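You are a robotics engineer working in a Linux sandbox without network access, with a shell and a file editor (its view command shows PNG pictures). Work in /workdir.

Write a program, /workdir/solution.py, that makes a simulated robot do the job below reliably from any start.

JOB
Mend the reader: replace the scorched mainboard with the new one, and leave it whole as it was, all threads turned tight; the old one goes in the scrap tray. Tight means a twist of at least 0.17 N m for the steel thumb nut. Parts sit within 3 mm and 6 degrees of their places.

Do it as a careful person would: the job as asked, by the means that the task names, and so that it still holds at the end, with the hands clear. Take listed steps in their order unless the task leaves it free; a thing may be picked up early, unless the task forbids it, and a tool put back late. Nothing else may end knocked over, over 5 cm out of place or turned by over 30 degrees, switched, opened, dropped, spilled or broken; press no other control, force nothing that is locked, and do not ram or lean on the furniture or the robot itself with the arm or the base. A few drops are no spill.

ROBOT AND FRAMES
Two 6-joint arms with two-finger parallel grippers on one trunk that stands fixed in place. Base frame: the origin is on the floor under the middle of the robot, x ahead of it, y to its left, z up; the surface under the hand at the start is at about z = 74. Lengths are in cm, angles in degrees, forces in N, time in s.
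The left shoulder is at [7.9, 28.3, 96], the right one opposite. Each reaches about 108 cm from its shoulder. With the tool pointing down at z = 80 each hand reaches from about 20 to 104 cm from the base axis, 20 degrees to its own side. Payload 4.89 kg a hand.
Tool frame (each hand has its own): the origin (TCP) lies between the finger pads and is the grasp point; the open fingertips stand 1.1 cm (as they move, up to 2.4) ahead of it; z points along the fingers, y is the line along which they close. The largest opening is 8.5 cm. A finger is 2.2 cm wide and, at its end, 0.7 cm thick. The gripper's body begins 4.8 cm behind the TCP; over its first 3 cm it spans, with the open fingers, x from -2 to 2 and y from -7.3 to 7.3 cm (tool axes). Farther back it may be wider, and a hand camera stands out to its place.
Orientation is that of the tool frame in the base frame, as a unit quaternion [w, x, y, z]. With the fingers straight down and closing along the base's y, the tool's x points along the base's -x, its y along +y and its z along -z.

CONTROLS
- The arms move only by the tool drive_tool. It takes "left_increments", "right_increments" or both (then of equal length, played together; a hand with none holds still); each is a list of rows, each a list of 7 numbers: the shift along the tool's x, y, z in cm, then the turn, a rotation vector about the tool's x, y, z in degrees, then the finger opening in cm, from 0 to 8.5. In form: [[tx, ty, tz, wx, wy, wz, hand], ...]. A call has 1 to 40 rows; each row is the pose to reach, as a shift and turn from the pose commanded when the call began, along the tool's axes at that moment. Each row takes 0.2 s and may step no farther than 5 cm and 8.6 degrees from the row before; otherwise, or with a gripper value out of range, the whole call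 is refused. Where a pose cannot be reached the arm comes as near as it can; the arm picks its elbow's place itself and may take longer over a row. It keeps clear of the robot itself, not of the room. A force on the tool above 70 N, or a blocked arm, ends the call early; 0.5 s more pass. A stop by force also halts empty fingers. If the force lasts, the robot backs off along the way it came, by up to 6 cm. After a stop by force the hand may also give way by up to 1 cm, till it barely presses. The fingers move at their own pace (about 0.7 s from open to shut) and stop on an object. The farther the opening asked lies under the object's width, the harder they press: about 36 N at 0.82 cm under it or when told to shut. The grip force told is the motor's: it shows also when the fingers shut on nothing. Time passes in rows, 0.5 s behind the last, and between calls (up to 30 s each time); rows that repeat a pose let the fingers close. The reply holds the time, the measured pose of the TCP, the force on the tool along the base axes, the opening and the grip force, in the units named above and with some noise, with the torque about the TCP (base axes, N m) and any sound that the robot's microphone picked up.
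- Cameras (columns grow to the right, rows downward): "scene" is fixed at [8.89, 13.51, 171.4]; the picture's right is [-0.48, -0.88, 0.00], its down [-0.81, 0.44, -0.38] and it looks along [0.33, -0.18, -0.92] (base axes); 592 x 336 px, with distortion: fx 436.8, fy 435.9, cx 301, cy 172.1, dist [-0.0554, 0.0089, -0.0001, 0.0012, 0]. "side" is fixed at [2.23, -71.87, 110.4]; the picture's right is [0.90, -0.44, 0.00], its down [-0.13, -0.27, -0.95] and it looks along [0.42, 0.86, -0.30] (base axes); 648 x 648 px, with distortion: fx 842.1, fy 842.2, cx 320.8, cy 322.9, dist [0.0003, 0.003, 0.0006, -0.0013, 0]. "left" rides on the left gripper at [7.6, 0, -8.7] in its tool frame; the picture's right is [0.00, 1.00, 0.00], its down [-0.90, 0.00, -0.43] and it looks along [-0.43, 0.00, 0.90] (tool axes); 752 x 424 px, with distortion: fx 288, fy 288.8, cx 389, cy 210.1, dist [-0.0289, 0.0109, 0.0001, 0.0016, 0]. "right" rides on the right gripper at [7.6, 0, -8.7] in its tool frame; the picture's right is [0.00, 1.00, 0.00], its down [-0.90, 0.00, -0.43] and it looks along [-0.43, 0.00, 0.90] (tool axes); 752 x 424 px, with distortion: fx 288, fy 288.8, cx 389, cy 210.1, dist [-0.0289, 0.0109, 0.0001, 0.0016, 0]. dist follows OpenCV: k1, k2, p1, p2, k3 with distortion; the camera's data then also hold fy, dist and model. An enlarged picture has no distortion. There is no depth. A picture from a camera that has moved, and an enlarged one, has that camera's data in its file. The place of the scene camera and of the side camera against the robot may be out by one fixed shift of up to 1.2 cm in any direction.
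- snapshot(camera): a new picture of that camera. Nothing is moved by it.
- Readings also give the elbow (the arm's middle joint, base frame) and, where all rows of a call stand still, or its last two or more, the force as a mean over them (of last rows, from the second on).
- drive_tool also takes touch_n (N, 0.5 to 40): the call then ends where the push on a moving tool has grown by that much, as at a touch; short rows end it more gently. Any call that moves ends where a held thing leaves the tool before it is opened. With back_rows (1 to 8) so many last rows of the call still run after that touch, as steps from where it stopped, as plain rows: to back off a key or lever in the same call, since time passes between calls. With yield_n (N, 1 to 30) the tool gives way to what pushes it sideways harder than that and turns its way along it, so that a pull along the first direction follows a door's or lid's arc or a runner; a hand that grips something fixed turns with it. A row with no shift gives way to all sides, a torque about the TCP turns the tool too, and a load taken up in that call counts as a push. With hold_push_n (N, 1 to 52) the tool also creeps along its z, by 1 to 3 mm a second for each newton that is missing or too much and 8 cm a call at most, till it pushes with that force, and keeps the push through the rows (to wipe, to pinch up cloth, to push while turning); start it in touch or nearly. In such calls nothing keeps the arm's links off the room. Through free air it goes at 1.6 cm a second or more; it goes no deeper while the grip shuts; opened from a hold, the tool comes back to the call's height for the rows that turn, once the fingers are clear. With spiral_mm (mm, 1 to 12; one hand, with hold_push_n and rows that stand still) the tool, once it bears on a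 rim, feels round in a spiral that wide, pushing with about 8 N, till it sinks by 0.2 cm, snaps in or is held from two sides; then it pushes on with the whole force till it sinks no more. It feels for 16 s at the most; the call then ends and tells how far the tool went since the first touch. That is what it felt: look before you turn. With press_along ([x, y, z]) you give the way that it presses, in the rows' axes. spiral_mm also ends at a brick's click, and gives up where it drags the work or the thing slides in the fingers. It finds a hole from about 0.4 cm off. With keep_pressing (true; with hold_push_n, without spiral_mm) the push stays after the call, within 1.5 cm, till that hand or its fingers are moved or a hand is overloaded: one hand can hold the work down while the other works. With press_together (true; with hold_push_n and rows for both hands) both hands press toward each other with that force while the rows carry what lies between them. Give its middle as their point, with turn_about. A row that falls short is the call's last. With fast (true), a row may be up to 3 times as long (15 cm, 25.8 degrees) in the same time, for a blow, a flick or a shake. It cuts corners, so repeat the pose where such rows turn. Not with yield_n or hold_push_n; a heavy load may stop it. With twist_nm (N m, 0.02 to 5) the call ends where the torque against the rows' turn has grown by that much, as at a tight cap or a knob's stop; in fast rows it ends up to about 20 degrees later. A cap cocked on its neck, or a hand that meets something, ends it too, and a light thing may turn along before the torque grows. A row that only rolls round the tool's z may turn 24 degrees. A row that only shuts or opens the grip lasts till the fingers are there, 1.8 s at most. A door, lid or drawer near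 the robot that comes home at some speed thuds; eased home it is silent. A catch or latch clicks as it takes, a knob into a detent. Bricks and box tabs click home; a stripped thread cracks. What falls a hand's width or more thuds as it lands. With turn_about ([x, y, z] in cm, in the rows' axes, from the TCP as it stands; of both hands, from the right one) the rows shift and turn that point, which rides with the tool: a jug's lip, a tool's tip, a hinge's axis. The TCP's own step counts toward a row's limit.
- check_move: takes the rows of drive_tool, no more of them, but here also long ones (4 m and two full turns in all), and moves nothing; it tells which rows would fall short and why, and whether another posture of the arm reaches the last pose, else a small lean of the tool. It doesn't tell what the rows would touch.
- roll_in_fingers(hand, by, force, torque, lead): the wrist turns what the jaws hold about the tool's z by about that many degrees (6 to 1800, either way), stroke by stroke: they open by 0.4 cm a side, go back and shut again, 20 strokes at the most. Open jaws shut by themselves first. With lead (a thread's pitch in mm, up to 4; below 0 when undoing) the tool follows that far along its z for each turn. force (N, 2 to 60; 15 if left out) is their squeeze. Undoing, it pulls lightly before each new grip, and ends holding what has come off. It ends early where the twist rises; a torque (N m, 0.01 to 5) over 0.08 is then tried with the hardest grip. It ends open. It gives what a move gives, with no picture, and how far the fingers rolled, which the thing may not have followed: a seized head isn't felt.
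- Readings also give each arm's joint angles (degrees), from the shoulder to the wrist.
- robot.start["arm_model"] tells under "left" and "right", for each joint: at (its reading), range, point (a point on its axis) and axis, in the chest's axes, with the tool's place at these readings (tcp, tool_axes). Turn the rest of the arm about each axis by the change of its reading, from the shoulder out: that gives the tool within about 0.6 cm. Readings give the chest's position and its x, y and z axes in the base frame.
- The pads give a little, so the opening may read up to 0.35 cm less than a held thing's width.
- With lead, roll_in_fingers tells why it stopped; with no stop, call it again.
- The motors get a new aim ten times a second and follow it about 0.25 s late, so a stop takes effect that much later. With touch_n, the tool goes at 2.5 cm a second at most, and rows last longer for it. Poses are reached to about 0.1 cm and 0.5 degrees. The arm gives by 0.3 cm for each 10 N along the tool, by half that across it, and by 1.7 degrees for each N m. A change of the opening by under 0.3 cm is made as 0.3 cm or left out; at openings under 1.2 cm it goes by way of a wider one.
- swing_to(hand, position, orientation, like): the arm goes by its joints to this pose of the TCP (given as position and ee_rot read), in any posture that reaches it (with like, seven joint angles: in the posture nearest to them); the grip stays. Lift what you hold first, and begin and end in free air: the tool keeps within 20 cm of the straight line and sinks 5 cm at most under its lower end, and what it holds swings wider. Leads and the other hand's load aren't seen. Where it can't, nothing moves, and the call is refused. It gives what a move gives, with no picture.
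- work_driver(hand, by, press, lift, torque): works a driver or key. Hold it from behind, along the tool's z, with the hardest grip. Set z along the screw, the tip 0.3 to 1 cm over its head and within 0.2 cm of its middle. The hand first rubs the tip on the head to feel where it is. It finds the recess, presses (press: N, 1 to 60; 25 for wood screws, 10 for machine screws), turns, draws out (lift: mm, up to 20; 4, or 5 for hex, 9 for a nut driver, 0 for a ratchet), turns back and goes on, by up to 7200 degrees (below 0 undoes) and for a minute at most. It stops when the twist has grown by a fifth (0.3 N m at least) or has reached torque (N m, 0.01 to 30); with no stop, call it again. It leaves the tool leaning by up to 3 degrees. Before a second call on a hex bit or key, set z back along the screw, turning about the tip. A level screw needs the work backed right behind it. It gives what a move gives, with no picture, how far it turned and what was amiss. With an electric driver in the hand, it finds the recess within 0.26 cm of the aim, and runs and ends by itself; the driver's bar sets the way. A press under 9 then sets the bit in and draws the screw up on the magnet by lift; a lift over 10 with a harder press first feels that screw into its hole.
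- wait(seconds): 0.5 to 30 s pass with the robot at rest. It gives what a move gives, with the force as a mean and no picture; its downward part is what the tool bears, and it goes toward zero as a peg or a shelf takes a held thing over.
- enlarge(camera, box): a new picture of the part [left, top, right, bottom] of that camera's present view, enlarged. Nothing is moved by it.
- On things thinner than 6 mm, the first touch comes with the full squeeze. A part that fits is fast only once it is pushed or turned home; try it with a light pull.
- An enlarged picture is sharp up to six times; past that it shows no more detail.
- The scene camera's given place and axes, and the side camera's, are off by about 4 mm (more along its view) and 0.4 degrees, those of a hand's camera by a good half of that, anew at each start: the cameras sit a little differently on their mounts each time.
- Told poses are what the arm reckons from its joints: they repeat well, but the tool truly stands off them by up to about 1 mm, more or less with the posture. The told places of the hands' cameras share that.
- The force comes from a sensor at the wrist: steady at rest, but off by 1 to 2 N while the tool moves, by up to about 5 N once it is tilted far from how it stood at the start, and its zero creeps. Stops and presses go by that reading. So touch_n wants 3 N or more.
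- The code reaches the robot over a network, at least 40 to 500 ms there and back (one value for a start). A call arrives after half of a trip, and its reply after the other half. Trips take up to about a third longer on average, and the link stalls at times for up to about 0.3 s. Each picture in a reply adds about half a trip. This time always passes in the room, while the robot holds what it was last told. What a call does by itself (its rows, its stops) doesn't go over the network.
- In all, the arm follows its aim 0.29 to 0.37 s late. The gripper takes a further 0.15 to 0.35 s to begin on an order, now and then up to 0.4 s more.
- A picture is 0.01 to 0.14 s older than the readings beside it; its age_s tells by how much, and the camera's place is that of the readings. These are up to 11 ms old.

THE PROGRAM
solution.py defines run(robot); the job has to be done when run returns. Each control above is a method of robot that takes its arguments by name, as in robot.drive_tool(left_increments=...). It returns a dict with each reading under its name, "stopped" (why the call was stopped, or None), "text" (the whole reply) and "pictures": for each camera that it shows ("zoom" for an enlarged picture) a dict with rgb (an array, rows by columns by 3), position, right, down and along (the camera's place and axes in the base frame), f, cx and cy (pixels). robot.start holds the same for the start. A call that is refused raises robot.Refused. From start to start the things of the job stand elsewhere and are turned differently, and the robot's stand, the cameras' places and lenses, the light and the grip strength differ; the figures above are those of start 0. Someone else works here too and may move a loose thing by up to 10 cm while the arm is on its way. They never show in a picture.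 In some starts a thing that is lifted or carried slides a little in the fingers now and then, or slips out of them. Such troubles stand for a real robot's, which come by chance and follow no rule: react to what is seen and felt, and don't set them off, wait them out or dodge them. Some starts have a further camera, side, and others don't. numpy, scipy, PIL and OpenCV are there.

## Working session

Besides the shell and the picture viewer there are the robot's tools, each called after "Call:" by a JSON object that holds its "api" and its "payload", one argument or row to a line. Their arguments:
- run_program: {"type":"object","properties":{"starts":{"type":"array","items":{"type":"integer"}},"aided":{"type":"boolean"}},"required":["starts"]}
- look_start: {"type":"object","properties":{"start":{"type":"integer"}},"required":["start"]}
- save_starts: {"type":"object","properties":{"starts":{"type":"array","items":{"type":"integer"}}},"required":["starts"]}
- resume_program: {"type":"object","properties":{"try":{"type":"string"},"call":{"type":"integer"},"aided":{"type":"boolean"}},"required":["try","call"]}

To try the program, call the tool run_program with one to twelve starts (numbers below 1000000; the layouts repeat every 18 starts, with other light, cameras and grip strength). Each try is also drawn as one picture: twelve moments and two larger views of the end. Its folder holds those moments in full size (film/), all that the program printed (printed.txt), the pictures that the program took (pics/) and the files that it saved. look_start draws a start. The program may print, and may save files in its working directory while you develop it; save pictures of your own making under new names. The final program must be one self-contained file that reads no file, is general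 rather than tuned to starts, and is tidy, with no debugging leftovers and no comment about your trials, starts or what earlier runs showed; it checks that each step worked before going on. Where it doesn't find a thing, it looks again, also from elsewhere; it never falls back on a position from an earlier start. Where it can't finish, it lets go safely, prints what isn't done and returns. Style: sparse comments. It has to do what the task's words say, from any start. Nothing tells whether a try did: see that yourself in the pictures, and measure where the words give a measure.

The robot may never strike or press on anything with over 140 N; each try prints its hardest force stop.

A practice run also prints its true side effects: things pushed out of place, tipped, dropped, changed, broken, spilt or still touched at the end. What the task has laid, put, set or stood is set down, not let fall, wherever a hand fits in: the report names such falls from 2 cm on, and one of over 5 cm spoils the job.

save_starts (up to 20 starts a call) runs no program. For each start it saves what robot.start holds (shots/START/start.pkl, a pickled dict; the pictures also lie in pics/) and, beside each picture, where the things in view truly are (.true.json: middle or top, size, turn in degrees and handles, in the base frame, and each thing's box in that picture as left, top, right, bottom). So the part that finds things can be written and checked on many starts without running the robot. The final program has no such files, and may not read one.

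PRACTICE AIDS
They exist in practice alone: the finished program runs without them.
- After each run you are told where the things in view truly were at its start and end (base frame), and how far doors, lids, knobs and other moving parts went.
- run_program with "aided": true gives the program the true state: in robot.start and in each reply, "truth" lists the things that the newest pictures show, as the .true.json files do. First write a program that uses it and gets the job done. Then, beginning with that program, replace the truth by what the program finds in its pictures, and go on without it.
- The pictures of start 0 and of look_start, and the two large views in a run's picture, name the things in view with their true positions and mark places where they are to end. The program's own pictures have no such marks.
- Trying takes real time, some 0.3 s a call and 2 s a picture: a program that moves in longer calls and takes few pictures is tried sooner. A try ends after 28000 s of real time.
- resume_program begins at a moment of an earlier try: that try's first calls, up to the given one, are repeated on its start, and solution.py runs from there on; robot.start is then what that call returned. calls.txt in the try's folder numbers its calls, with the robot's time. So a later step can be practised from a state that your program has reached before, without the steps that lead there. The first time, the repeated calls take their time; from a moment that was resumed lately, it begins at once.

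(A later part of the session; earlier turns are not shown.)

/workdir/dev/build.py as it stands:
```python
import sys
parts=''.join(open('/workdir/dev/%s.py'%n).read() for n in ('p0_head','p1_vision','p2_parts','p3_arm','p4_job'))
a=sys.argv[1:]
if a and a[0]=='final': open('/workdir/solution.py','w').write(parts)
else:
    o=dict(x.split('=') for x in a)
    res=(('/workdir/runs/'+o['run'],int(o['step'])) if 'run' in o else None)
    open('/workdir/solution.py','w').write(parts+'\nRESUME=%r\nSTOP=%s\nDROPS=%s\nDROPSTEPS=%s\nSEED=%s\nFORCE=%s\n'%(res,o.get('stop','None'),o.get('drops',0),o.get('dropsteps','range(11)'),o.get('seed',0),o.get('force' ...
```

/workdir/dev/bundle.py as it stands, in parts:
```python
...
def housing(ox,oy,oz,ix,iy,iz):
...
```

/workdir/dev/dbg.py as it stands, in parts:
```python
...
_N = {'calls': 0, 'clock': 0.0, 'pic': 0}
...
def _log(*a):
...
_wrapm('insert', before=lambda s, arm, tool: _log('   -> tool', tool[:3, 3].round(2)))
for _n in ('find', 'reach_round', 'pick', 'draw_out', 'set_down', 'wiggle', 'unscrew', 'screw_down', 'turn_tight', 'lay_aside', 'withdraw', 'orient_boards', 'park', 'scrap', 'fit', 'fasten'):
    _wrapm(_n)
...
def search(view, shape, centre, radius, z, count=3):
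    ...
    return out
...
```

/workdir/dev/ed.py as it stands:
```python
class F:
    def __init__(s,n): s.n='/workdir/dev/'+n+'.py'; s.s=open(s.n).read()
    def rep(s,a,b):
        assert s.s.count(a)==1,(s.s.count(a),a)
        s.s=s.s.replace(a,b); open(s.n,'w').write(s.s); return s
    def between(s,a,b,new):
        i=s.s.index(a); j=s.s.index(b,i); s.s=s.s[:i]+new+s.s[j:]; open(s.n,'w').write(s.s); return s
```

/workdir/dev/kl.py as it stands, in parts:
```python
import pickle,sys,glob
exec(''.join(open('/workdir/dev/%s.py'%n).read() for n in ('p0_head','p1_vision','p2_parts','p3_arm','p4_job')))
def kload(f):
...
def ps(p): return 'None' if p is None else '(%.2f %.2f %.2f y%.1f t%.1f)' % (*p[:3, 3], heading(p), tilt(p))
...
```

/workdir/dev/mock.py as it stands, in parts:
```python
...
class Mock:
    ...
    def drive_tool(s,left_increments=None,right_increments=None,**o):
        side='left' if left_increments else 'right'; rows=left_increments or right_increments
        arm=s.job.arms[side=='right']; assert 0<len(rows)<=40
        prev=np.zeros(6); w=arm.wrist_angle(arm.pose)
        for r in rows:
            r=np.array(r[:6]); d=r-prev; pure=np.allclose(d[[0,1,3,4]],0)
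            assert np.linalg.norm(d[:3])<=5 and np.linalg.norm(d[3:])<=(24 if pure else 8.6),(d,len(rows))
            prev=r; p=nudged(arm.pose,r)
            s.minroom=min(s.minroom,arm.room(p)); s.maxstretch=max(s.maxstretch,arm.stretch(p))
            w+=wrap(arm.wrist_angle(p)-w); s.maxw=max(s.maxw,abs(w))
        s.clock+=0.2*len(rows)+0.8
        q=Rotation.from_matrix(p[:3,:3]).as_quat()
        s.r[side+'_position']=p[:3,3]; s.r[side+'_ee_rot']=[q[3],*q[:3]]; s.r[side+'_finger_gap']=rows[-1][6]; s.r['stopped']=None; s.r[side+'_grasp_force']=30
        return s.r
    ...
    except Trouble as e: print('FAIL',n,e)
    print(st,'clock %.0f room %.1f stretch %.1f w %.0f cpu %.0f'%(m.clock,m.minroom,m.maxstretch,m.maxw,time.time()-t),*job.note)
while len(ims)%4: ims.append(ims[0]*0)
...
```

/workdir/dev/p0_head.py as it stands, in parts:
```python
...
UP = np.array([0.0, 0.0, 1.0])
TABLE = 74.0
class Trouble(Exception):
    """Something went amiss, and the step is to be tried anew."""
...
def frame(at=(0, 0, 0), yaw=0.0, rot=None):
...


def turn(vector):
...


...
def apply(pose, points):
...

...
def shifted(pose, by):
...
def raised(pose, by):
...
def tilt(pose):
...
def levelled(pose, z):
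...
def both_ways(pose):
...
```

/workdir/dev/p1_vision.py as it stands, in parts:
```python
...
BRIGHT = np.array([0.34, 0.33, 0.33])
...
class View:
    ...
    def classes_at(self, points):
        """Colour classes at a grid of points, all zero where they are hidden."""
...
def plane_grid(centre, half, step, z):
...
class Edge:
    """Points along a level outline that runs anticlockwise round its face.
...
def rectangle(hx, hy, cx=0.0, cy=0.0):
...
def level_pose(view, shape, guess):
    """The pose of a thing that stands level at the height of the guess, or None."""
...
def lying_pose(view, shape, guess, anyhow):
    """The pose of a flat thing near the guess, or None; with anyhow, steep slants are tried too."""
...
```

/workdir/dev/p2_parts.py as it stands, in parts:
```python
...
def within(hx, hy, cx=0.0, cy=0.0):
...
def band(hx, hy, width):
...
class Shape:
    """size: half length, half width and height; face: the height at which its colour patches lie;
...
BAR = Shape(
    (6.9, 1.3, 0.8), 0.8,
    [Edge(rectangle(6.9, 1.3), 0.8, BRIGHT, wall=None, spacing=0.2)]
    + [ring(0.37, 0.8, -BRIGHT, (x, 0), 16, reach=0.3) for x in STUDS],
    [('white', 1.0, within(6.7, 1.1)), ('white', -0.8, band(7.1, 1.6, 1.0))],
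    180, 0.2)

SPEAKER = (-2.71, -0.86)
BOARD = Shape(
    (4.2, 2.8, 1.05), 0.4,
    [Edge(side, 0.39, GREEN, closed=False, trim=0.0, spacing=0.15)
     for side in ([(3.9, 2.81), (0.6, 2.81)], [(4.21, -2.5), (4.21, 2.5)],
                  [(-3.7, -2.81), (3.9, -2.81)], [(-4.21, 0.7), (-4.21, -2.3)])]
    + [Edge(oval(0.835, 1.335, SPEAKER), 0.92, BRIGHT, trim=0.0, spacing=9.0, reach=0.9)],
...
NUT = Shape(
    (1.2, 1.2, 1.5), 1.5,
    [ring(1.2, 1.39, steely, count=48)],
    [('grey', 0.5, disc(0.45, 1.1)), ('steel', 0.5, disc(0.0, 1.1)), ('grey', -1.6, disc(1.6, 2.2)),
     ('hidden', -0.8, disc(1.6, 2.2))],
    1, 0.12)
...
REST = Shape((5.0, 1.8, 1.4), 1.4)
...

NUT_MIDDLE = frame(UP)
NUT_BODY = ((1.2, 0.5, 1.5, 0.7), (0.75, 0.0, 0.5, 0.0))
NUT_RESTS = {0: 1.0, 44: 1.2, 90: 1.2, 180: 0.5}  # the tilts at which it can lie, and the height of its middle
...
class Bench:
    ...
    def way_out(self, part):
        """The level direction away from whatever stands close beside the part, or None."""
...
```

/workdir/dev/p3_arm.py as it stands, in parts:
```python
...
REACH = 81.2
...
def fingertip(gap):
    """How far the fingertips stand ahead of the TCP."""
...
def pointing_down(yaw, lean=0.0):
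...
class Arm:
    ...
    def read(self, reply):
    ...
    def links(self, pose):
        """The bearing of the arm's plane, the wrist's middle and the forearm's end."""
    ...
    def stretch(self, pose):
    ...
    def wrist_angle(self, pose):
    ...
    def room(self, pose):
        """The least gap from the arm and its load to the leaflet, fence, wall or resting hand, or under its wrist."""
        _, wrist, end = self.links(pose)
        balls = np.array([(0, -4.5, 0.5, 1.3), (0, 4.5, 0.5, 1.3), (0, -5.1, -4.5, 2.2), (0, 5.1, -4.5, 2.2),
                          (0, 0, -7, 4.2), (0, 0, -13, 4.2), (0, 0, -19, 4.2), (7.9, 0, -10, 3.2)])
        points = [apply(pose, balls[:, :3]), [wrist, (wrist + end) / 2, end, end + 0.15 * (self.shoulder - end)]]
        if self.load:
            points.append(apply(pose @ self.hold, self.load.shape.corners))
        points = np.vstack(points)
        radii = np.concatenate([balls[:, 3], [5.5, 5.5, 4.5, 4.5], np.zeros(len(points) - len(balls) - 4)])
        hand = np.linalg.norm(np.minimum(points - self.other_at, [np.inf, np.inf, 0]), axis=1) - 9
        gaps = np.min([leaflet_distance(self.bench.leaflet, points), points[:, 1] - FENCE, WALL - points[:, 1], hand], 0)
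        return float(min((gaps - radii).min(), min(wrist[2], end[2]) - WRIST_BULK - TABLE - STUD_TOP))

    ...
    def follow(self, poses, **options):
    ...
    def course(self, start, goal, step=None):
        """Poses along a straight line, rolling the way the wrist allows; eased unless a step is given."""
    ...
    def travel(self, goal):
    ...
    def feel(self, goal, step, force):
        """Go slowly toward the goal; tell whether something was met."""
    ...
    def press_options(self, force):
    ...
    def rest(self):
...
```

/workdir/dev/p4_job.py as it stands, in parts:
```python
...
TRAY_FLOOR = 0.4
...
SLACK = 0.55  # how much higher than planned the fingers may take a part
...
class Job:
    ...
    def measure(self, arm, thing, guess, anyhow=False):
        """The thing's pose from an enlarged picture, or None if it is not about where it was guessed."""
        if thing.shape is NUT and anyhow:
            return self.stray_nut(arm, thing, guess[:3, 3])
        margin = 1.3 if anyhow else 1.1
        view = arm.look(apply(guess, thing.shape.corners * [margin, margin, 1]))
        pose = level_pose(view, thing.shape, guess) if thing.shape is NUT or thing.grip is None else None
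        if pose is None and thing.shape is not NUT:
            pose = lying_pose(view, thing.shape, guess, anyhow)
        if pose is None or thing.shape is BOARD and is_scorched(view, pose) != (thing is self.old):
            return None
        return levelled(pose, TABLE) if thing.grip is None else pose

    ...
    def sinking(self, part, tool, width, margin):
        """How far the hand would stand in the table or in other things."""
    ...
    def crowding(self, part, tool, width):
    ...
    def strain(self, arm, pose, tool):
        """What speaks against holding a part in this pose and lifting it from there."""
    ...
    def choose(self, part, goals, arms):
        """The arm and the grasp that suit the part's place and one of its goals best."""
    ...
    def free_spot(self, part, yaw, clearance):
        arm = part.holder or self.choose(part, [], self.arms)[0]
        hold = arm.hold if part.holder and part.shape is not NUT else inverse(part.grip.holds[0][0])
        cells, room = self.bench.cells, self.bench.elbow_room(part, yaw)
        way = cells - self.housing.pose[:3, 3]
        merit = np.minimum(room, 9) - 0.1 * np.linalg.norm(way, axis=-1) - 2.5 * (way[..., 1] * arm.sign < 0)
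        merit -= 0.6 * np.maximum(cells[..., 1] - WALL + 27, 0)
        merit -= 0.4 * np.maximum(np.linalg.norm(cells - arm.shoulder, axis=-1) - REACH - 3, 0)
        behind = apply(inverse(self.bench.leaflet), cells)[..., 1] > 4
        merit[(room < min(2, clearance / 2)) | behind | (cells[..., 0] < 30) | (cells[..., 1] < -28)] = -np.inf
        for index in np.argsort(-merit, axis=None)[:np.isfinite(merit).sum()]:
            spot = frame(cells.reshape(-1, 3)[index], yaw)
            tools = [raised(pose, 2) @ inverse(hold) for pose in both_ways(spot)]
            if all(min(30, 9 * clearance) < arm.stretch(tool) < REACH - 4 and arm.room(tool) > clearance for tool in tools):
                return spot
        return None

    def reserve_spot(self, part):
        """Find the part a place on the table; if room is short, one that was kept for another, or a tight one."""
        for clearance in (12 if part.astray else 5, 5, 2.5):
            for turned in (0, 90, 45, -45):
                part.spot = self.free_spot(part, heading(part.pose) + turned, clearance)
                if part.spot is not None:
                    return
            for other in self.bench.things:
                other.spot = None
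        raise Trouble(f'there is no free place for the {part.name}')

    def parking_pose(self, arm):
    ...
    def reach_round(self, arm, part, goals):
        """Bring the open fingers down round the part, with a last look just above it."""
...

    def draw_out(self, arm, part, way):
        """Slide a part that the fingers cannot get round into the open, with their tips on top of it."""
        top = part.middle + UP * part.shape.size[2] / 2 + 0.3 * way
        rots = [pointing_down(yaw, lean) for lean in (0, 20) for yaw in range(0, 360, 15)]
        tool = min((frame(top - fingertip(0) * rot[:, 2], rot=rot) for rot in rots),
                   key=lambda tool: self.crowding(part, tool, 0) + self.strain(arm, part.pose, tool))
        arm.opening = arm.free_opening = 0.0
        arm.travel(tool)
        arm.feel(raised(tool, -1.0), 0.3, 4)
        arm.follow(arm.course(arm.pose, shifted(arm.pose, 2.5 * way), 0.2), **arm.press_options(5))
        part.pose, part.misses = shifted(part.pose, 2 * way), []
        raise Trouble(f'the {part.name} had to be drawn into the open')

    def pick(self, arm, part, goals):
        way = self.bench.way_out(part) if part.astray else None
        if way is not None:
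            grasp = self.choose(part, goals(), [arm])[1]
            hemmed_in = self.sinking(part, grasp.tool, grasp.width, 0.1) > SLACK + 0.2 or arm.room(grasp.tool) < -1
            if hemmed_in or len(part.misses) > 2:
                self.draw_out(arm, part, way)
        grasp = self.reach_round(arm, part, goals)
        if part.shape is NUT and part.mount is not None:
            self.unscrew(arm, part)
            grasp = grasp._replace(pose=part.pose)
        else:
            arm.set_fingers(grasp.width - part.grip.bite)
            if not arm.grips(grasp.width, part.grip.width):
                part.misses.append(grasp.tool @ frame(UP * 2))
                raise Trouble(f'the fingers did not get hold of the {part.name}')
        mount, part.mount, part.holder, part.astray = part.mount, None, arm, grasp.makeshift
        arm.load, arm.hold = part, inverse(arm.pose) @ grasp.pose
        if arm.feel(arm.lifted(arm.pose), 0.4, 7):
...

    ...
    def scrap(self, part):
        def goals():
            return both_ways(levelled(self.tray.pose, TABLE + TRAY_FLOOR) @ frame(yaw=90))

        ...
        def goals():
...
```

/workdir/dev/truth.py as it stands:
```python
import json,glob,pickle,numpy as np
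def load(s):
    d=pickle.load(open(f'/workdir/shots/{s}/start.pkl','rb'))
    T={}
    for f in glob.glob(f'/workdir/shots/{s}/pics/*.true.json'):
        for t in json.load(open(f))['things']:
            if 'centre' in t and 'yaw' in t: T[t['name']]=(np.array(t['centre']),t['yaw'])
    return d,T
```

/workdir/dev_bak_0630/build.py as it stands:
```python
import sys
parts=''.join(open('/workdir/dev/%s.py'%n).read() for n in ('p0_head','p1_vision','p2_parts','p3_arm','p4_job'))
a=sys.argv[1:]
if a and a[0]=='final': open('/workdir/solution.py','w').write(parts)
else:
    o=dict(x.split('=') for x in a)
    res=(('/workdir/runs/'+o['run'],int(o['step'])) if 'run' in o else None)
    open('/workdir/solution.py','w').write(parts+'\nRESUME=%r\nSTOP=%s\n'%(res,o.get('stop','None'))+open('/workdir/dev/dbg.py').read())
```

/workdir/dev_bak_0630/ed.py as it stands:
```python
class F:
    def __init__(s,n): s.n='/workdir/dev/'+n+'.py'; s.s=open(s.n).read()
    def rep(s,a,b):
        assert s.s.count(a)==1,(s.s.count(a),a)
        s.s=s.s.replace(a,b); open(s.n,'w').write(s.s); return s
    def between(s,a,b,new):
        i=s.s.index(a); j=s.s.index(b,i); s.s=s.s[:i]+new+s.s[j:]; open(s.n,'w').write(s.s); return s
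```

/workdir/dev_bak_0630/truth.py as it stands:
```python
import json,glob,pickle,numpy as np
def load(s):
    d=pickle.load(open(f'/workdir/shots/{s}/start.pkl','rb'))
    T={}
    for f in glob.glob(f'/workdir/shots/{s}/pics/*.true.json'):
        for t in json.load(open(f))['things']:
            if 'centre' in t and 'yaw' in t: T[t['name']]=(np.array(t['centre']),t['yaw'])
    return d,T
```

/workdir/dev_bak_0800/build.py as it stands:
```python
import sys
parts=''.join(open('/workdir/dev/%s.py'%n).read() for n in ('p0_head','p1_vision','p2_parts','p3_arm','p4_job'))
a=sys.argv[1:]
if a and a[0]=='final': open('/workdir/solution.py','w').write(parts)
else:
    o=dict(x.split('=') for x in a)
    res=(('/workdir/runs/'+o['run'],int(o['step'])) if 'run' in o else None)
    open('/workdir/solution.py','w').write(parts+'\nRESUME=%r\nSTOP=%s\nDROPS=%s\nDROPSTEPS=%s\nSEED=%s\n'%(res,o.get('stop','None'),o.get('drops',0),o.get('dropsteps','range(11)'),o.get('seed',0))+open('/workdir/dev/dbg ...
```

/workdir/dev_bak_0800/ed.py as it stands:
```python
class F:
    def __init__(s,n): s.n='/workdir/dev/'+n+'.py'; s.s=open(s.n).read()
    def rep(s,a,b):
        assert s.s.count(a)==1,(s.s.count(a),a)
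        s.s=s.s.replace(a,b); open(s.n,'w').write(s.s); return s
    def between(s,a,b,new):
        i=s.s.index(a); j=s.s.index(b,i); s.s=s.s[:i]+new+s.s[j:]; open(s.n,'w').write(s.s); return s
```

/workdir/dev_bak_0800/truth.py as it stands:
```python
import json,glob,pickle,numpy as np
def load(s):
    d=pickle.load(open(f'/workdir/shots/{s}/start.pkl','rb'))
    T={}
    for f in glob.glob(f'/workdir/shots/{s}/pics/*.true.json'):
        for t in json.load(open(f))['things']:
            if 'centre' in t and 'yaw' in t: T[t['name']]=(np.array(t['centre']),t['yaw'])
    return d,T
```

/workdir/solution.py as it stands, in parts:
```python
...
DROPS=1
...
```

View /workdir/m.png

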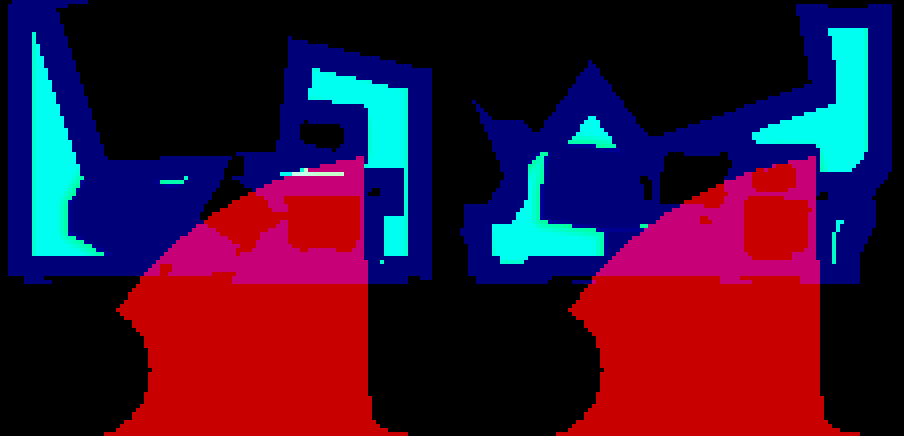

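```bash
cd /workdir/dev; cat > e15.py <<'EOF'
from ed import F
F('p3_arm').rep("[5.5, 5.5, 4.5, 4.5]","[5.5, 5.5, 6.2, 4.5]")
p=F('p2_parts')
p.rep('''SPEAKER = (-2.71''','''BAR_ON_EDGE = Shape(
    (6.9, 0.4, 2.6), 2.6,
    [Edge(rectangle(6.9, 0.4), 2.6, BRIGHT, wall=None, spacing=0.2)],
    [('white', 1.0, within(6.7, 0.3)), ('white', -0.8, band(7.1, 0.6, 0.6))],
    180, 0.12)

SPEAKER = (-2.71''')
p.rep('''NUT_MIDDLE = frame(UP)
''','''def fallen_bar(view, guess):
    """The pose of a bar that lies anyhow; one that leaves mat showing within its outline may stand on edge."""
    pose = lying_pose(view, BAR, guess, True)
    if pose is None or view.classes_at(apply(pose, plane_grid((0, 0), (6.0, 1.1), 0.2, BAR.face)))['mat'].mean() > 0.2:
        place, score = search(view, BAR_ON_EDGE, guess[:3, 3], 4, TABLE, 1)[0]
        standing = level_pose(view, BAR_ON_EDGE, place) if score > 0.6 else None
        if standing is not None:
            return standing @ frame((0, 0.4, 1.3), rot=turn([90, 0, 0]))
    return pose


NUT_MIDDLE = frame(UP)
''')
j=F('p4_job')
j.rep('''        pose = level_pose(view, thing.shape, guess) if thing''','''        if thing.shape is BAR and anyhow:
            return fallen_bar(view, guess)
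        pose = level_pose(view, thing.shape, guess) if thing''')
j.rep('''            if all(min(30, 9 * clearance) < arm.stretch(tool) < REACH - 4 and arm.room(tool) > clearance for tool in tools):
''','''            fits = [min(30, 9 * clearance) < arm.stretch(tool) < REACH - 4 and arm.room(tool) > clearance for tool in tools]
            if all(fits) or clearance < 5 and any(fits):
''')
j.rep('''        raise Trouble(f'there is no free place for the {part.name}')
''','''        if part.shape is not BOARD:
            raise Trouble(f'there is no free place for the {part.name}')
        part.spot = raised(self.rest.pose, REST.face) if part is self.new else self.place_in_tray()

    def place_in_tray(self):
        return levelled(self.tray.pose, TABLE + TRAY_FLOOR) @ frame(yaw=90)
''')
j.rep("both_ways(levelled(self.tray.pose, TABLE + TRAY_FLOOR) @ frame(yaw=90))","both_ways(self.place_in_tray())")
j.between("    def draw_out(","        grasp = self.reach_round(arm, part, goals)\n        if part.shape is NUT",'''    def drag(self, arm, part, top, way):
        """Set the shut fingertips on top of a part and draw it along."""
        rots = [pointing_down(yaw, lean) for lean in (0, 20) for yaw in range(0, 360, 15)]
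        tool = min((frame(top - fingertip(0) * rot[:, 2], rot=rot) for rot in rots),
                   key=lambda tool: self.crowding(part, tool, 0) + self.strain(arm, part.pose, tool))
        arm.opening = arm.free_opening = 0.0
        arm.travel(tool)
        arm.feel(raised(tool, -1.0), 0.3, 4)
        arm.follow(arm.course(arm.pose, shifted(arm.pose, 2.5 * way), 0.2), **arm.press_options(5))
        part.pose, part.misses = shifted(part.pose, 2 * way), []

    def make_graspable(self, arm, part, goals):
        """Tip over a bar that stands on edge, and slide a part that the fingers cannot get round into the open."""
        way = self.bench.way_out(part)
        if part.shape is BAR and tilt(part.pose) > 89:
            side = part.pose[:3, 2]
            inland = (self.housing.pose[:3, 3] - part.middle) if way is None else way
            self.drag(arm, part, part.middle + UP * BAR.size[1], side * np.copysign(1, side @ inland))
            part.pose = levelled(part.pose, TABLE)
            raise Trouble(f'the {part.name} had to be tipped over')
        grasp = self.choose(part, goals(), [arm])[1]
        hemmed_in = self.sinking(part, grasp.tool, grasp.width, 0.1) > SLACK + 0.2 or arm.room(grasp.tool) < -1
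        if way is not None and (hemmed_in or len(part.misses) > 2):
            self.drag(arm, part, part.middle + UP * part.shape.size[2] / 2 + 0.3 * way, way)
            raise Trouble(f'the {part.name} had to be drawn into the open')

    def pick(self, arm, part, goals):
        if part.astray:
            self.make_graspable(arm, part, goals)
''')
F('dbg').rep("'draw_out'","'drag'")
EOF
python e15.py
cat > t20.py <<'EOF'
exec(open('kl.py').read())
import os
for f in sorted(glob.glob('/workdir/runs/02[1-5]*/k*barA.pkl'))[int(sys.argv[1])::2]:
    v,g=kload(f); a=lying_pose(v,BAR,g,True)
    m=-1 if a is None else v.classes_at(apply(a, plane_grid((0, 0), (6.0, 1.1), 0.2, BAR.face)))['mat'].mean()
    pl,sc=search(v, BAR_ON_EDGE, g[:3, 3], 4, TABLE, 1)[0]; st=level_pose(v,BAR_ON_EDGE,pl)
    print(f[14:],ps(a),'mat %.2f score %.2f'%(m,sc),ps(st),flush=True)
EOF
(python t20.py 0 > m1.txt & python t20.py 1 > m2.txt; wait); cat m1.txt m2.txt | sort
```

```text
021_start77/k0195_barA.pkl (40.44 -5.14 74.00 y36.1 t0.0) mat 0.00 score 0.67 (39.80 -4.66 74.00 y36.1 t0.0)
024_start1001/k0155_barA.pkl (69.66 8.62 74.51 y49.1 t7.9) mat 0.00 score 0.65 (69.81 7.63 74.00 y50.1 t0.0)
024_start1001/k0162_barA.pkl (69.28 8.09 74.10 y50.1 t0.0) mat 0.00 score 0.65 (68.58 8.47 74.00 y50.1 t0.0)
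024_start1002/k0171_barA.pkl (40.03 16.96 74.00 y66.5 t0.0) mat 0.00 score 0.67 (40.69 16.43 74.00 y66.5 t0.0)
024_start1002/k0290_barA.pkl (39.98 16.94 74.00 y66.7 t0.0) mat 0.00 score 0.67 (39.60 18.06 74.00 y66.7 t0.0)
024_start1003/k0172_barA.pkl (52.83 15.82 74.00 y97.5 t0.0) mat 0.00 score 0.66 None
024_start1003/k0293_barA.pkl (52.63 15.73 74.00 y95.3 t0.0) mat 0.00 score 0.66 (51.85 16.00 74.00 y95.3 t0.0)
024_start1004/k0193_barA.pkl (49.02 16.08 74.00 y96.8 t0.0) mat 0.00 score 0.66 (48.28 15.74 74.00 y96.8 t0.0)
024_start1005/k0166_barA.pkl (70.70 2.37 74.00 y84.4 t0.0) mat 0.02 score 0.67 (69.92 2.46 74.00 y84.3 t0.0)
024_start1005/k0264_barA.pkl (86.91 -0.19 78.08 y84.8 t20.5) mat 0.00 score 0.69 None
024_start1005/k0280_barA.pkl (71.03 7.96 74.00 y84.3 t0.0) mat 0.00 score 0.67 (70.32 8.93 74.00 y84.3 t0.0)
024_start1006/k0277_barA.pkl (58.78 33.13 74.10 y99.3 t1.7) mat 0.00 score 0.62 None
024_start1006/k0295_barA.pkl None mat -1.00 score 0.62 (55.18 36.12 74.00 y93.1 t0.0)
024_start1006/k0298_barA.pkl (55.70 36.42 74.00 y93.1 t0.0) mat 0.00 score 0.61 (54.86 37.31 74.00 y93.2 t0.0)
024_start1006/k0306_barA.pkl (58.15 36.02 74.00 y92.9 t0.0) mat 0.00 score 0.62 (57.33 35.76 74.00 y92.9 t0.0)
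024_start1007/k0151_barA.pkl None mat -1.00 score 0.20 None
024_start1007/k0154_barA.pkl (62.32 16.29 74.00 y96.7 t0.0) mat 0.00 score 0.66 (61.55 16.00 74.00 y96.7 t0.0)
024_start1007/k0297_barA.pkl (55.96 17.90 74.00 y89.1 t0.0) mat 0.00 score 0.67 (55.17 17.69 74.00 y89.1 t0.0)
024_start1008/k0193_barA.pkl (53.96 8.90 74.00 y65.4 t0.0) mat 0.00 score 0.67 (54.33 7.74 74.00 y65.4 t0.0)
024_start1009/k0166_barA.pkl None mat -1.00 score 0.60 (52.12 7.13 74.00 y69.1 t0.0)
024_start1009/k0169_barA.pkl (51.78 7.48 74.00 y69.2 t0.0) mat 0.00 score 0.61 (52.82 8.01 74.00 y69.2 t0.0)
024_start1011/k0148_barA.pkl (33.04 -1.34 74.00 y143.6 t0.0) mat 0.00 score 0.67 (32.39 -1.78 74.00 y143.7 t0.0)
025_start1012/k0155_barA.pkl (46.38 27.07 74.00 y100.5 t0.0) mat 0.00 score 0.66 (47.02 28.11 74.00 y100.5 t0.0)
025_start1012/k0256_barA.pkl (43.33 27.78 78.00 y97.2 t45.5) mat 0.58 score 0.98 (44.31 28.33 74.00 y97.5 t0.0)
025_start1012/k0268_barA.pkl (43.32 27.20 77.56 y98.6 t44.5) mat 0.56 score 0.98 (44.33 28.28 74.00 y97.5 t0.0)
025_start1012/k0275_barA.pkl (43.27 27.26 77.23 y99.1 t27.7) mat 0.61 score 0.99 (44.33 28.31 74.00 y97.5 t0.0)
025_start1012/k0282_barA.pkl (45.51 26.69 76.34 y98.2 t23.7) mat 0.61 score 0.99 (44.33 28.30 74.00 y97.4 t0.0)
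025_start1012/k0289_barA.pkl (45.53 26.81 75.45 y96.4 t21.1) mat 0.56 score 0.94 (44.31 28.32 74.00 y97.5 t0.0)
025_start1012/k0296_barA.pkl (45.52 27.08 75.54 y96.6 t20.8) mat 0.56 score 0.96 (44.32 28.32 74.00 y97.5 t0.0)
025_start1012/k0303_barA.pkl (45.50 27.51 76.14 y96.7 t22.7) mat 0.54 score 0.98 (44.30 28.30 74.00 y97.5 t0.0)
025_start1012/k0310_barA.pkl (45.48 28.24 77.09 y96.8 t41.7) mat 0.47 score 0.98 (44.33 28.32 74.00 y97.4 t0.0)
025_start1012/k0317_barA.pkl (45.45 28.35 76.76 y97.2 t38.2) mat 0.46 score 0.98 (44.33 28.30 74.00 y97.4 t0.0)
025_start1013/k0139_barA.pkl (44.97 -1.92 74.00 y36.1 t0.0) mat 0.00 score 0.67 (44.71 -1.18 74.00 y36.1 t0.0)
025_start1013/k0252_barA.pkl (38.53 8.81 78.03 y36.2 t0.0) mat 0.00 score 0.65 (39.37 8.17 74.00 y36.2 t0.0)
025_start1014/k0135_barA.pkl (54.80 26.95 76.66 y55.7 t27.3) mat 0.57 score 1.00 (56.41 27.21 74.00 y53.4 t0.0)
025_start1014/k0142_barA.pkl (54.70 26.61 75.72 y55.1 t26.2) mat 0.59 score 1.00 (56.44 27.21 74.00 y53.4 t0.0)
025_start1014/k0149_barA.pkl (54.76 26.62 75.11 y54.8 t23.1) mat 0.59 score 0.99 (56.43 27.22 74.00 y53.4 t0.0)
025_start1014/k0156_barA.pkl (56.53 25.61 75.67 y52.4 t25.0) mat 0.58 score 1.00 (56.41 27.22 74.00 y53.5 t0.0)
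025_start1014/k0163_barA.pkl (57.35 26.65 76.07 y53.7 t24.8) mat 0.56 score 1.00 (56.42 27.22 74.00 y53.5 t0.0)
025_start1014/k0170_barA.pkl (56.63 25.66 76.30 y52.1 t27.5) mat 0.58 score 1.00 (56.42 27.23 74.00 y53.5 t0.0)
025_start1014/k0177_barA.pkl (56.64 25.72 75.88 y52.0 t25.8) mat 0.56 score 1.00 (56.43 27.21 74.00 y53.5 t0.0)
025_start1014/k0184_barA.pkl (56.84 25.99 76.17 y52.2 t22.4) mat 0.58 score 1.00 (56.42 27.23 74.00 y53.5 t0.0)
025_start1014/k0191_barA.pkl (56.24 25.02 78.28 y50.8 t50.5) mat 0.45 score 1.00 (56.39 27.25 74.00 y53.5 t0.0)
025_start1015/k0210_barA.pkl None mat -1.00 score 0.64 None
025_start1015/k0213_barA.pkl (60.04 13.61 74.00 y62.0 t0.0) mat 0.00 score 0.65 (59.48 14.24 74.00 y62.0 t0.0)
025_start1015/k0223_barA.pkl (60.03 13.59 74.00 y62.0 t0.0) mat 0.00 score 0.64 (59.23 13.77 74.00 y62.1 t0.0)
025_start1015/k0233_barA.pkl (60.04 13.60 74.00 y62.0 t0.0) mat 0.00 score 0.64 (59.24 13.78 74.00 y62.1 t0.0)
025_start1015/k0243_barA.pkl (60.03 13.61 74.00 y62.0 t0.0) mat 0.00 score 0.65 (59.46 14.24 74.00 y62.1 t0.0)
025_start1015/k0251_barA.pkl (57.79 14.71 74.00 y62.1 t0.0) mat 0.00 score 0.64 (57.02 14.86 74.00 y62.1 t0.0)
025_start1015/k0353_barA.pkl (52.45 3.83 74.00 y60.2 t0.0) mat 0.00 score 0.67 (51.81 4.36 74.00 y60.3 t0.0)
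025_start1016/k0152_barA.pkl None mat -1.00 score 0.62 (56.44 12.29 74.00 y104.6 t0.0)
025_start1016/k0155_barA.pkl (56.03 11.84 74.00 y104.6 t0.0) mat 0.00 score 0.62 (55.06 12.52 74.00 y104.6 t0.0)
025_start1016/k0245_barA.pkl (53.86 11.34 74.01 y106.5 t2.8) mat 0.00 score 0.66 (53.38 10.96 74.00 y106.5 t0.0)
025_start1017/k0172_barA.pkl (48.95 18.04 74.00 y76.1 t0.0) mat 0.00 score 0.65 (49.93 18.71 74.00 y76.1 t0.0)
025_start1017/k0265_barA.pkl (50.55 9.96 74.00 y64.3 t0.0) mat 0.00 score 0.65 None
025_start1018/k0145_barA.pkl (47.76 4.98 74.00 y75.3 t0.0) mat 0.00 score 0.62 (48.76 5.65 74.00 y75.3 t0.0)
025_start1018/k0247_barA.pkl (65.76 15.06 76.65 y81.6 t0.0) mat 0.00 score 0.64 (64.82 15.31 74.00 y81.6 t0.0)
025_start1019/k0164_barA.pkl (70.05 12.10 74.00 y60.3 t0.0) mat 0.00 score 0.67 (69.51 12.78 74.00 y60.3 t0.0)
025_start1020/k0155_barA.pkl (45.95 30.89 74.00 y65.9 t0.0) mat 0.00 score 0.67 (46.74 30.71 74.00 y65.9 t0.0)
025_start1020/k0241_barA.pkl (45.86 30.70 74.00 y62.3 t0.0) mat 0.00 score 0.64 (45.05 30.84 74.00 y62.3 t0.0)
025_start1021/k0162_barA.pkl (52.96 16.91 74.00 y84.1 t0.0) mat 0.00 score 0.67 (52.17 16.79 74.00 y84.1 t0.0)
025_start1021/k0270_barA.pkl (40.21 15.65 76.65 y84.7 t0.0) mat 0.00 score 0.64 None
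025_start1022/k0143_barA.pkl (54.98 37.11 74.00 y95.8 t0.0) mat 0.00 score 0.67 (55.87 36.28 74.00 y95.7 t0.0)
025_start1022/k0236_barA.pkl (63.44 13.92 78.48 y97.8 t14.3) mat 0.00 score 0.63 (62.37 13.84 74.00 y96.8 t0.0)
025_start1023/k0166_barA.pkl (71.97 -0.14 74.00 y82.9 t0.0) mat 0.00 score 0.66 (71.29 0.87 74.00 y82.9 t0.0)
```

```bash
cd /workdir/dev; python - <<'EOF'
from ed import F
F('p2_parts').between("def fallen_bar","NUT_MIDDLE = frame(UP)",'''def fallen_bar(view, guess):
    """The pose of a bar that lies anyhow or stands on its long edge, or None."""
    pose = lying_pose(view, BAR, guess, True)
    face = plane_grid((0, 0), (6.0, 1.1), 0.2, BAR.face)
    too_narrow = pose is not None and view.classes_at(apply(pose, face))['mat'].mean() > 0.2
    place, score = search(view, BAR_ON_EDGE, guess[:3, 3], 4, TABLE, 1)[0]
    standing = level_pose(view, BAR_ON_EDGE, place) if score > (0.6 if too_narrow else 0.82) else None
    return pose if standing is None else standing @ frame((0, 0.4, 1.3), rot=turn([90, 0, 0]))


''')
EOF
(python mock.py 0 1 2 3 4 5 6 7 8 > m1.txt 2>&1 & python mock.py 9 10 11 12 13 14 15 16 17 > m2.txt 2>&1; wait); cat m1.txt m2.txt | cut -c1-150; grep -n "=====" ../runs/025_start1012/log.txt | tail -1; sed -n 250,258p ../runs/025_start1012/calls.txt | cut -c1-150; sed -n 216,219p ../runs/025_start1023/calls.txt | cut -c1-150; cp -r ../dev /workdir/dev_bak_1000
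```

```text
0 clock 613 room 2.6 stretch 70.5 w 160 cpu 13 nut:l0 nut:l0 cov:l0 bar:l0 boa:r0 boa:r0 bar:l0 cov:l0 nut:l0 nut:l0 nut:l0 nut:l0
1 clock 615 room 2.6 stretch 69.3 w 160 cpu 13 nut:l0 nut:l0 cov:l0 bar:l0 boa:r0 boa:r0 bar:l0 cov:l0 nut:l0 nut:l0 nut:l0 nut:l0
2 clock 599 room 2.1 stretch 63.1 w 160 cpu 13 nut:l0 nut:l0 cov:l0 bar:l0 boa:r0 boa:r0 bar:l0 cov:l0 nut:l0 nut:l0 nut:l0 nut:l0
3 clock 615 room 1.7 stretch 62.2 w 160 cpu 13 nut:l0 nut:l0 cov:l0 bar:l0 boa:r0 boa:r0 bar:l0 cov:l0 nut:l0 nut:l0 nut:l0 nut:l0
4 clock 605 room 2.5 stretch 60.3 w 160 cpu 13 nut:l0 nut:l0 cov:l0 bar:l0 boa:r0 boa:r0 bar:l0 cov:l0 nut:l0 nut:l0 nut:l0 nut:l0
5 clock 608 room 1.4 stretch 56.4 w 161 cpu 13 nut:l0 nut:l0 cov:l0 bar:l0 boa:r0 boa:r0 bar:l0 cov:l0 nut:l0 nut:l0 nut:l0 nut:l0
6 clock 609 room 1.6 stretch 77.4 w 160 cpu 13 nut:l0 nut:l0 cov:l0 bar:l0 boa:r0 boa:r0 bar:l0 cov:l0 nut:l0 nut:l0 nut:l0 nut:l0
7 clock 621 room 2.6 stretch 72.1 w 160 cpu 13 nut:l0 nut:l0 cov:l0 bar:l0 boa:r0 boa:r0 bar:l0 cov:l0 nut:l0 nut:l0 nut:l0 nut:l0
8 clock 606 room 1.7 stretch 74.8 w 160 cpu 12 nut:l0 nut:l0 cov:l0 bar:l0 boa:r0 boa:r0 bar:l0 cov:l0 nut:l0 nut:l0 nut:l0 nut:l0
9 clock 630 room 2.6 stretch 73.0 w 161 cpu 13 nut:l0 nut:l0 cov:l0 bar:l0 boa:r0 boa:r0 bar:l0 cov:l0 nut:l0 nut:l0 nut:l0 nut:l0
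10 clock 612 room 2.6 stretch 74.3 w 160 cpu 12 nut:l0 nut:l0 cov:l0 bar:l0 boa:r0 boa:r0 bar:l0 cov:l0 nut:l0 nut:l0 nut:l0 nut:l0
11 clock 632 room 1.3 stretch 81.1 w 160 cpu 13 nut:l0 nut:l0 cov:l0 bar:l0 boa:r0 boa:r16 bar:l0 cov:l0 nut:l0 nut:l0 nut:l0 nut:l0
12 clock 612 room -1.4 stretch 63.9 w 160 cpu 12 nut:l0 nut:l0 cov:l0 bar:l0 boa:r0 boa:r0 bar:l0 cov:l0 nut:l0 nut:l0 nut:l0 nut:l0
13 clock 605 room -0.7 stretch 59.0 w 160 cpu 13 nut:l0 nut:l0 cov:l0 bar:l0 boa:r0 boa:r0 bar:l0 cov:l0 nut:l0 nut:l0 nut:l0 nut:l0
14 clock 606 room 2.5 stretch 72.8 w 160 cpu 13 nut:l0 nut:l0 cov:l0 bar:l0 boa:r0 boa:r0 bar:l0 cov:l0 nut:l0 nut:l0 nut:l0 nut:l0
15 clock 642 room 2.6 stretch 81.2 w 160 cpu 14 nut:l0 nut:r0 cov:l0 bar:l0 boa:r0 boa:r0 bar:l0 cov:l0 nut:l0 nut:l0 nut:l12 nut:r0
16 clock 604 room 2.3 stretch 61.5 w 160 cpu 13 nut:l0 nut:l0 cov:l0 bar:l0 boa:r0 boa:r0 bar:l0 cov:l0 nut:l0 nut:l0 nut:l0 nut:l0
17 clock 610 room -0.4 stretch 79.8 w 160 cpu 12 nut:l0 nut:l0 cov:l0 bar:l0 boa:r0 boa:r0 bar:l0 cov:l0 nut:l0 nut:l0 nut:l0 nut:l0
522:[ 239  545.8] ===== 7 fit the clamp bar
250 572.2 s drive_tool
251 574.5 s drive_tool
252 575.9 s drive_tool
253 577.7 s drive_tool
254 578.7 s drive_tool
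255 580.5 s drive_tool
256 580.6 s enlarge
257 589.1 s drive_tool
258 593.3 s drive_tool
216 471.9 s drive_tool
217 474.0 s drive_tool
218 474.9 s drive_tool
219 476.1 s drive_tool
```

```bash
cd /workdir/dev; python - <<'EOF'
s=open('mock.py').read()
s=s.replace("s.minroom=min(s.minroom,arm.room(p));","\n            if arm.room(p)<s.minroom: s.minroom=arm.room(p); s.where=(side,p[:3,3].round(1),round(180-tilt(p)),round(arm.wrist_angle(p)),arm.links(p)[2].round(1),arm.load and arm.load.name,s.job.note[-1:],s.job.bench.leaflet[:2,3].round(0))\n           ")
s=s.replace("*job.note)","*job.note); print('    ',m.where) if m.minroom<1.5 else 0")
open('mock.py','w').write(s)
EOF
(python mock.py 12 5 11 > m1.txt 2>&1 & python mock.py 13 17 > m2.txt 2>&1; wait); cat m1.txt m2.txt | cut -c1-190
```

```text
12 clock 612 room -1.4 stretch 63.9 w 160 cpu 13 nut:l0 nut:l0 cov:l0 bar:l0 boa:r0 boa:r0 bar:l0 cov:l0 nut:l0 nut:l0 nut:l0 nut:l0
     ('left', array([ 55.7,  43.5, 104.3]), 0, -17, array([ 42.2,  53.2, 128.5]), None, [], array([75.,  1.]))
5 clock 608 room 1.4 stretch 56.4 w 161 cpu 13 nut:l0 nut:l0 cov:l0 bar:l0 boa:r0 boa:r0 bar:l0 cov:l0 nut:l0 nut:l0 nut:l0 nut:l0
     ('left', array([ 59.4,  39.2, 104.5]), 0, -12, array([ 46.9,  50.4, 128.7]), None, [], array([58., 19.]))
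11 clock 632 room 1.3 stretch 81.1 w 160 cpu 12 nut:l0 nut:l0 cov:l0 bar:l0 boa:r0 boa:r16 bar:l0 cov:l0 nut:l0 nut:l0 nut:l0 nut:l0
     ('right', array([ 65.9, -30.4, 101.1]), 0, 2, array([ 55.5, -43.5, 125.3]), None, [], array([93., 12.]))
13 clock 605 room -0.7 stretch 59.0 w 160 cpu 13 nut:l0 nut:l0 cov:l0 bar:l0 boa:r0 boa:r0 bar:l0 cov:l0 nut:l0 nut:l0 nut:l0 nut:l0
     ('left', array([ 46.5,  43.7, 101.1]), 0, -22, array([ 32.3,  52.5, 125.3]), None, [], array([65.,  6.]))
17 clock 610 room -0.4 stretch 79.8 w 160 cpu 13 nut:l0 nut:l0 cov:l0 bar:l0 boa:r0 boa:r0 bar:l0 cov:l0 nut:l0 nut:l0 nut:l0 nut:l0
     ('left', array([ 62.3,  41.4, 102.8]), 0, -13, array([ 49.5,  52.2, 127. ]), None, [], array([84., -7.]))
```

```bash
cd /workdir/dev; python build.py run=025_start1012 step=7 stop=1
```

```text
(no output)
```

Call:
{"api": "resume_program", "payload": {
  "try": "025_start1012",
  "call": 254
}}

```text
start 1012: the program ran to its end; ended at 662 s after 38 calls; force stops 0; side effects: none; picture: runs/026_start1012/film.png
truly, at the start (base frame, cm): reader housing middle [42.7, 10.7, 76.7], turned -79.0 degrees; mainboard middle [49.6, -9.3, 75.9], turned 8.0 degrees; yellow cover middle [42.5, 11.3, 77.8], turned -79.0 degrees; steel thumb nut middle [41.4, 17.3, 78.8], turned -79.0 degrees; steel thumb nut middle [43.7, 5.3, 78.8], turned -79.0 degrees; scrap tray top [36.0, -20.3, 74.4], turned -90.0 degrees; leaflet middle [70.1, 0.1, 87.3], turned -95.0 degrees; spare rest middle [49.6, -9.3, 74.7], turned -82.0 degrees; scrap tray middle [36.0, -20.3, 75.3], turned -90.0 degrees
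truly, at the end (base frame, cm): reader housing middle [42.6, 10.6, 76.7], turned -79.0 degrees; mainboard middle [42.4, 11.2, 76.1], turned 12.0 degrees; white clamp bar middle [42.4, 11.1, 77.1], turned -79.0 degrees; yellow cover middle [56.1, 33.8, 75.8], turned -76.0 degrees; steel thumb nut middle [32.0, -4.1, 74.7], turned 2.0 degrees; steel thumb nut middle [53.3, 19.2, 74.7], turned 37.0 degrees; scorched mainboard middle [35.9, -20.3, 74.9], turned 90.0 degrees; scrap tray top [36.0, -20.3, 74.4], turned -90.0 degrees; scrap tray middle [36.0, -20.3, 75.3], turned -90.0 degrees; spare rest middle [49.6, -9.3, 74.7], turned -82.0 degrees; leaflet middle [70.1, 0.1, 87.3], turned -95.0 degrees
step 7 fit the clamp bar call 1 clock 579.8
Trying again: the clamp bar had to be tipped over.
The reader is mended: new board in, both nuts tight, the old board in the scrap tray.
calls 38 clock 661.8 cpu 8
```

```bash
cd /workdir/dev; grep -v "refine\|choose" ../runs/026_start1012/log.txt | cut -c1-170 | sed -n 1,40p; python build.py run=025_start1023 step=6 stop=1
```

```text
[   1  579.8] ===== 7 fit the clamp bar
[   1  579.8] fit clamp bar
[   1  579.8]    -> left  [46.   30.   76.55] w-80 t0 width 2.60 cost 0.0 crowd 0.0 sink 0.00 stretch 29.9 room 8.8
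[   1  579.8] find left clamp bar 
[   2  581.8]     l 5  [46.59 27.2  82.81] w-76 t0.1 gap 3.77 0.0 F [0.7, -1.6, 0.2] T [0.22, 0.08, -0.02]  
[   2  581.8] measure left clamp bar  
[   3  581.8]    -> clamp bar None from (46.00 30.00 74.00 y102.0 t0.0) 
[   4  581.8]       search 14 74.0 (44.20 28.40 74.00 y96.0 t0.0) 0.37 (45.40 23.60 74.00 y102.0 t0.0) 0.26 (43.00 33.20 74.00 y96.0 t0.0) 0.24
[   4  581.8]       search 14 76.0 (44.20 28.40 76.00 y102.0 t0.0) 0.33 (43.80 33.40 76.00 y102.0 t0.0) 0.20 (45.40 23.60 76.00 y108.0 t0.0) 0.19
[   4  581.8]       search 14 78.0 (44.00 29.80 78.00 y102.0 t0.0) 0.25 (45.80 25.20 78.00 y102.0 t0.0) 0.16 (32.00 30.60 78.00 y48.0 t0.0) 0.15
[   4  581.8]       search 14 79.6 (43.80 31.00 79.60 y102.0 t0.0) 0.19 (32.00 31.80 79.60 y78.0 t0.0) 0.15 (45.60 26.40 79.60 y108.0 t0.0) 0.14
[   5  586.1]     l 7  [44.51 24.97 88.11] w-78 t0.3 gap 3.77 0.0 F [0.6, -1.1, -0.4] T [0.16, 0.1, 0.0]  
[   5  586.1] measure left clamp bar  
[   6  586.1]       search 4 74.0 (44.28 28.48 74.00 y96.0 t0.0) 0.98
[   6  586.1]    -> clamp bar (43.93 28.27 75.30 y97.4 t90.0) from (44.20 28.40 74.00 y96.0 t0.0) anyhow
[   6  586.1] pick left clamp bar 
[   6  586.1] pick left clamp bar 
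[   6  586.1] drag left clamp bar  
[   7  595.9]     l 21  [44.38 28.36 88.08] w-0 t0.2 gap 0.0 35.8 F [1.3, -1.2, -0.4] T [0.17, 0.17, -0.02]  
[   8  603.3]     l 35 {'touch_n': 4} [44.32 28.31 78.96] w0 t0.3 gap 0.0 33.5 F [0.9, -1.2, 1.0] T [0.14, 0.13, 0.0] stopped in row 34 (left hand): the force on the tool
[   9  607.0]     l 14 {'hold_push_n': 5} [46.75 28.62 78.39] w-0 t0.3 gap 0.0 35.4 F [0.5, -1.4, 0.2] T [0.18, 0.08, -0.01]  
[   9  607.0] TROUBLE in pick the clamp bar had to be tipped over
[   9  607.0] TROUBLE in pick the clamp bar had to be tipped over
[   9  607.0] withdraw
[  10  609.0]     l 6  [46.75 28.65 88.16] w0 t0.3 gap 0.0 35.8 F [1.2, -0.7, -0.4] T [0.1, 0.16, -0.03]  
[  11  610.0]     r 1  [ 42.   -27.05 101.93] w-2 t0.4 gap 6.77 0.2 F [-0.3, 0.2, -0.2] T [-0.03, -0.02, -0.01]  
[  11  610.0]    -> left  [45.91 28.52 76.55] w-82 t0 width 2.60 cost 0.0 crowd 0.0 sink 0.00 stretch 30.3 room 9.9
[  11  610.0] find left clamp bar 
[  12  614.5]     l 18  [46.34 25.11 88.1 ] w-78 t0.3 gap 3.81 0.1 F [0.6, -0.7, -0.2] T [0.11, 0.1, 0.0]  
[  12  614.5] measure left clamp bar  
[  13  614.5]       search 4 74.0 (45.87 28.60 74.00 y96.0 t0.0) 0.64
[  13  614.5]    -> clamp bar (45.11 28.46 74.00 y98.2 t0.0) from (45.91 28.52 74.00 y97.4 t0.0) anyhow
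[  13  614.5] pick left clamp bar 
[  13  614.5] pick left clamp bar 
[  13  614.5]    -> left  [45.11 28.46 76.55] w-82 t0 width 2.60 cost 0.0 crowd 0.0 sink 0.00 stretch 29.5 room 9.9
[  13  614.5] reach_round left clamp bar 
[  13  614.5]    -> left  [45.11 28.46 76.55] w-82 t0 width 2.60 cost 0.0 crowd 0.0 sink 0.00 stretch 29.5 room 9.9
[  14  617.4]     l 6  [45.14 28.39 88.1 ] w-81 t0.1 gap 3.81 0.1 F [1.7, -0.7, -0.1] T [0.11, 0.24, 0.0]  
[  15  622.9]     l 23 {'touch_n': 5} [45.14 28.41 78.41] w-81 t0.1 gap 3.81 0.0 F [0.8, -0.4, 0.5] T [0.04, 0.12, 0.02]  
[  15  622.9] measure left clamp bar 
```

Call:
{"api": "resume_program", "payload": {
  "try": "025_start1023",
  "call": 220
}}

```text
start 1023: the program ran to its end; ended at 698 s after 79 calls; force stops 0; side effects: none; picture: runs/027_start1023/film.png
truly, at the start (base frame, cm): reader housing middle [86.9, 0.3, 76.7], turned -95.0 degrees; mainboard middle [87.8, -19.6, 75.9], turned 10.0 degrees; yellow cover middle [86.9, 1.0, 77.8], turned -95.0 degrees; steel thumb nut middle [87.5, 7.1, 78.8], turned -95.0 degrees; steel thumb nut middle [86.3, -5.1, 78.8], turned -95.0 degrees; scrap tray top [76.0, -20.3, 74.4], turned -90.0 degrees; scrap tray middle [76.0, -20.3, 75.3], turned -90.0 degrees; spare rest middle [87.8, -19.6, 74.7], turned -80.0 degrees
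truly, at the end (base frame, cm): reader housing middle [86.8, 0.3, 76.7], turned -95.0 degrees; mainboard middle [86.8, 1.0, 76.1], turned -5.0 degrees; white clamp bar middle [72.0, -0.1, 74.4], turned -97.0 degrees; yellow cover middle [85.6, 24.9, 75.8], turned -99.0 degrees; steel thumb nut middle [70.1, 16.0, 74.7], turned 3.0 degrees; steel thumb nut middle [77.1, -2.1, 74.7], turned -1.0 degrees; scorched mainboard middle [74.4, -20.6, 74.9], turned 89.0 degrees; scrap tray top [74.3, -20.6, 74.4], turned -91.0 degrees; scrap tray middle [74.3, -20.6, 75.3], turned -91.0 degrees; spray bottle middle [43.0, -68.0, 93.5], turned -110.0 degrees
step 6 fit the new board call 1 clock 478.9
Trying again: the new board had to be drawn into the open.
Trying again: the new board had to be drawn into the open.
Trying again: the new board had to be drawn into the open.
Trying again: the new board had to be drawn into the open.
The reader is mended: new board in, both nuts tight, the old board in the scrap tray.
calls 79 clock 698.2 cpu 22
```

```bash
cd /workdir/dev; python - <<'EOF'
from ed import F
d=F('dbg')
d.rep("_log('=====', i, name); print('step', i, name, 'call', _N['calls'], 'clock', _N['clock'])","_log('=====', i, name)")
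d.rep("print('DROP', self.load.name, 'call', _N['calls']); ","")
d.rep("_steps = Job.steps\n","""_steps = Job.steps
_print = print
def print(*a, **k):
    if 'file' in k: return _print(*a, **k)
    _log('PRINT', *a)
    if 'slipped' in a[0] and DROPS: _N['slips'] = _N.get('slips', 0) + 1
    else: _print(*a)
""")
d.rep("print('calls', _N['calls'],","print('slips', _N.get('slips'), 'calls', _N['calls'],")
EOF
python build.py drops=1 seed=2
```

```text
(no output)
```

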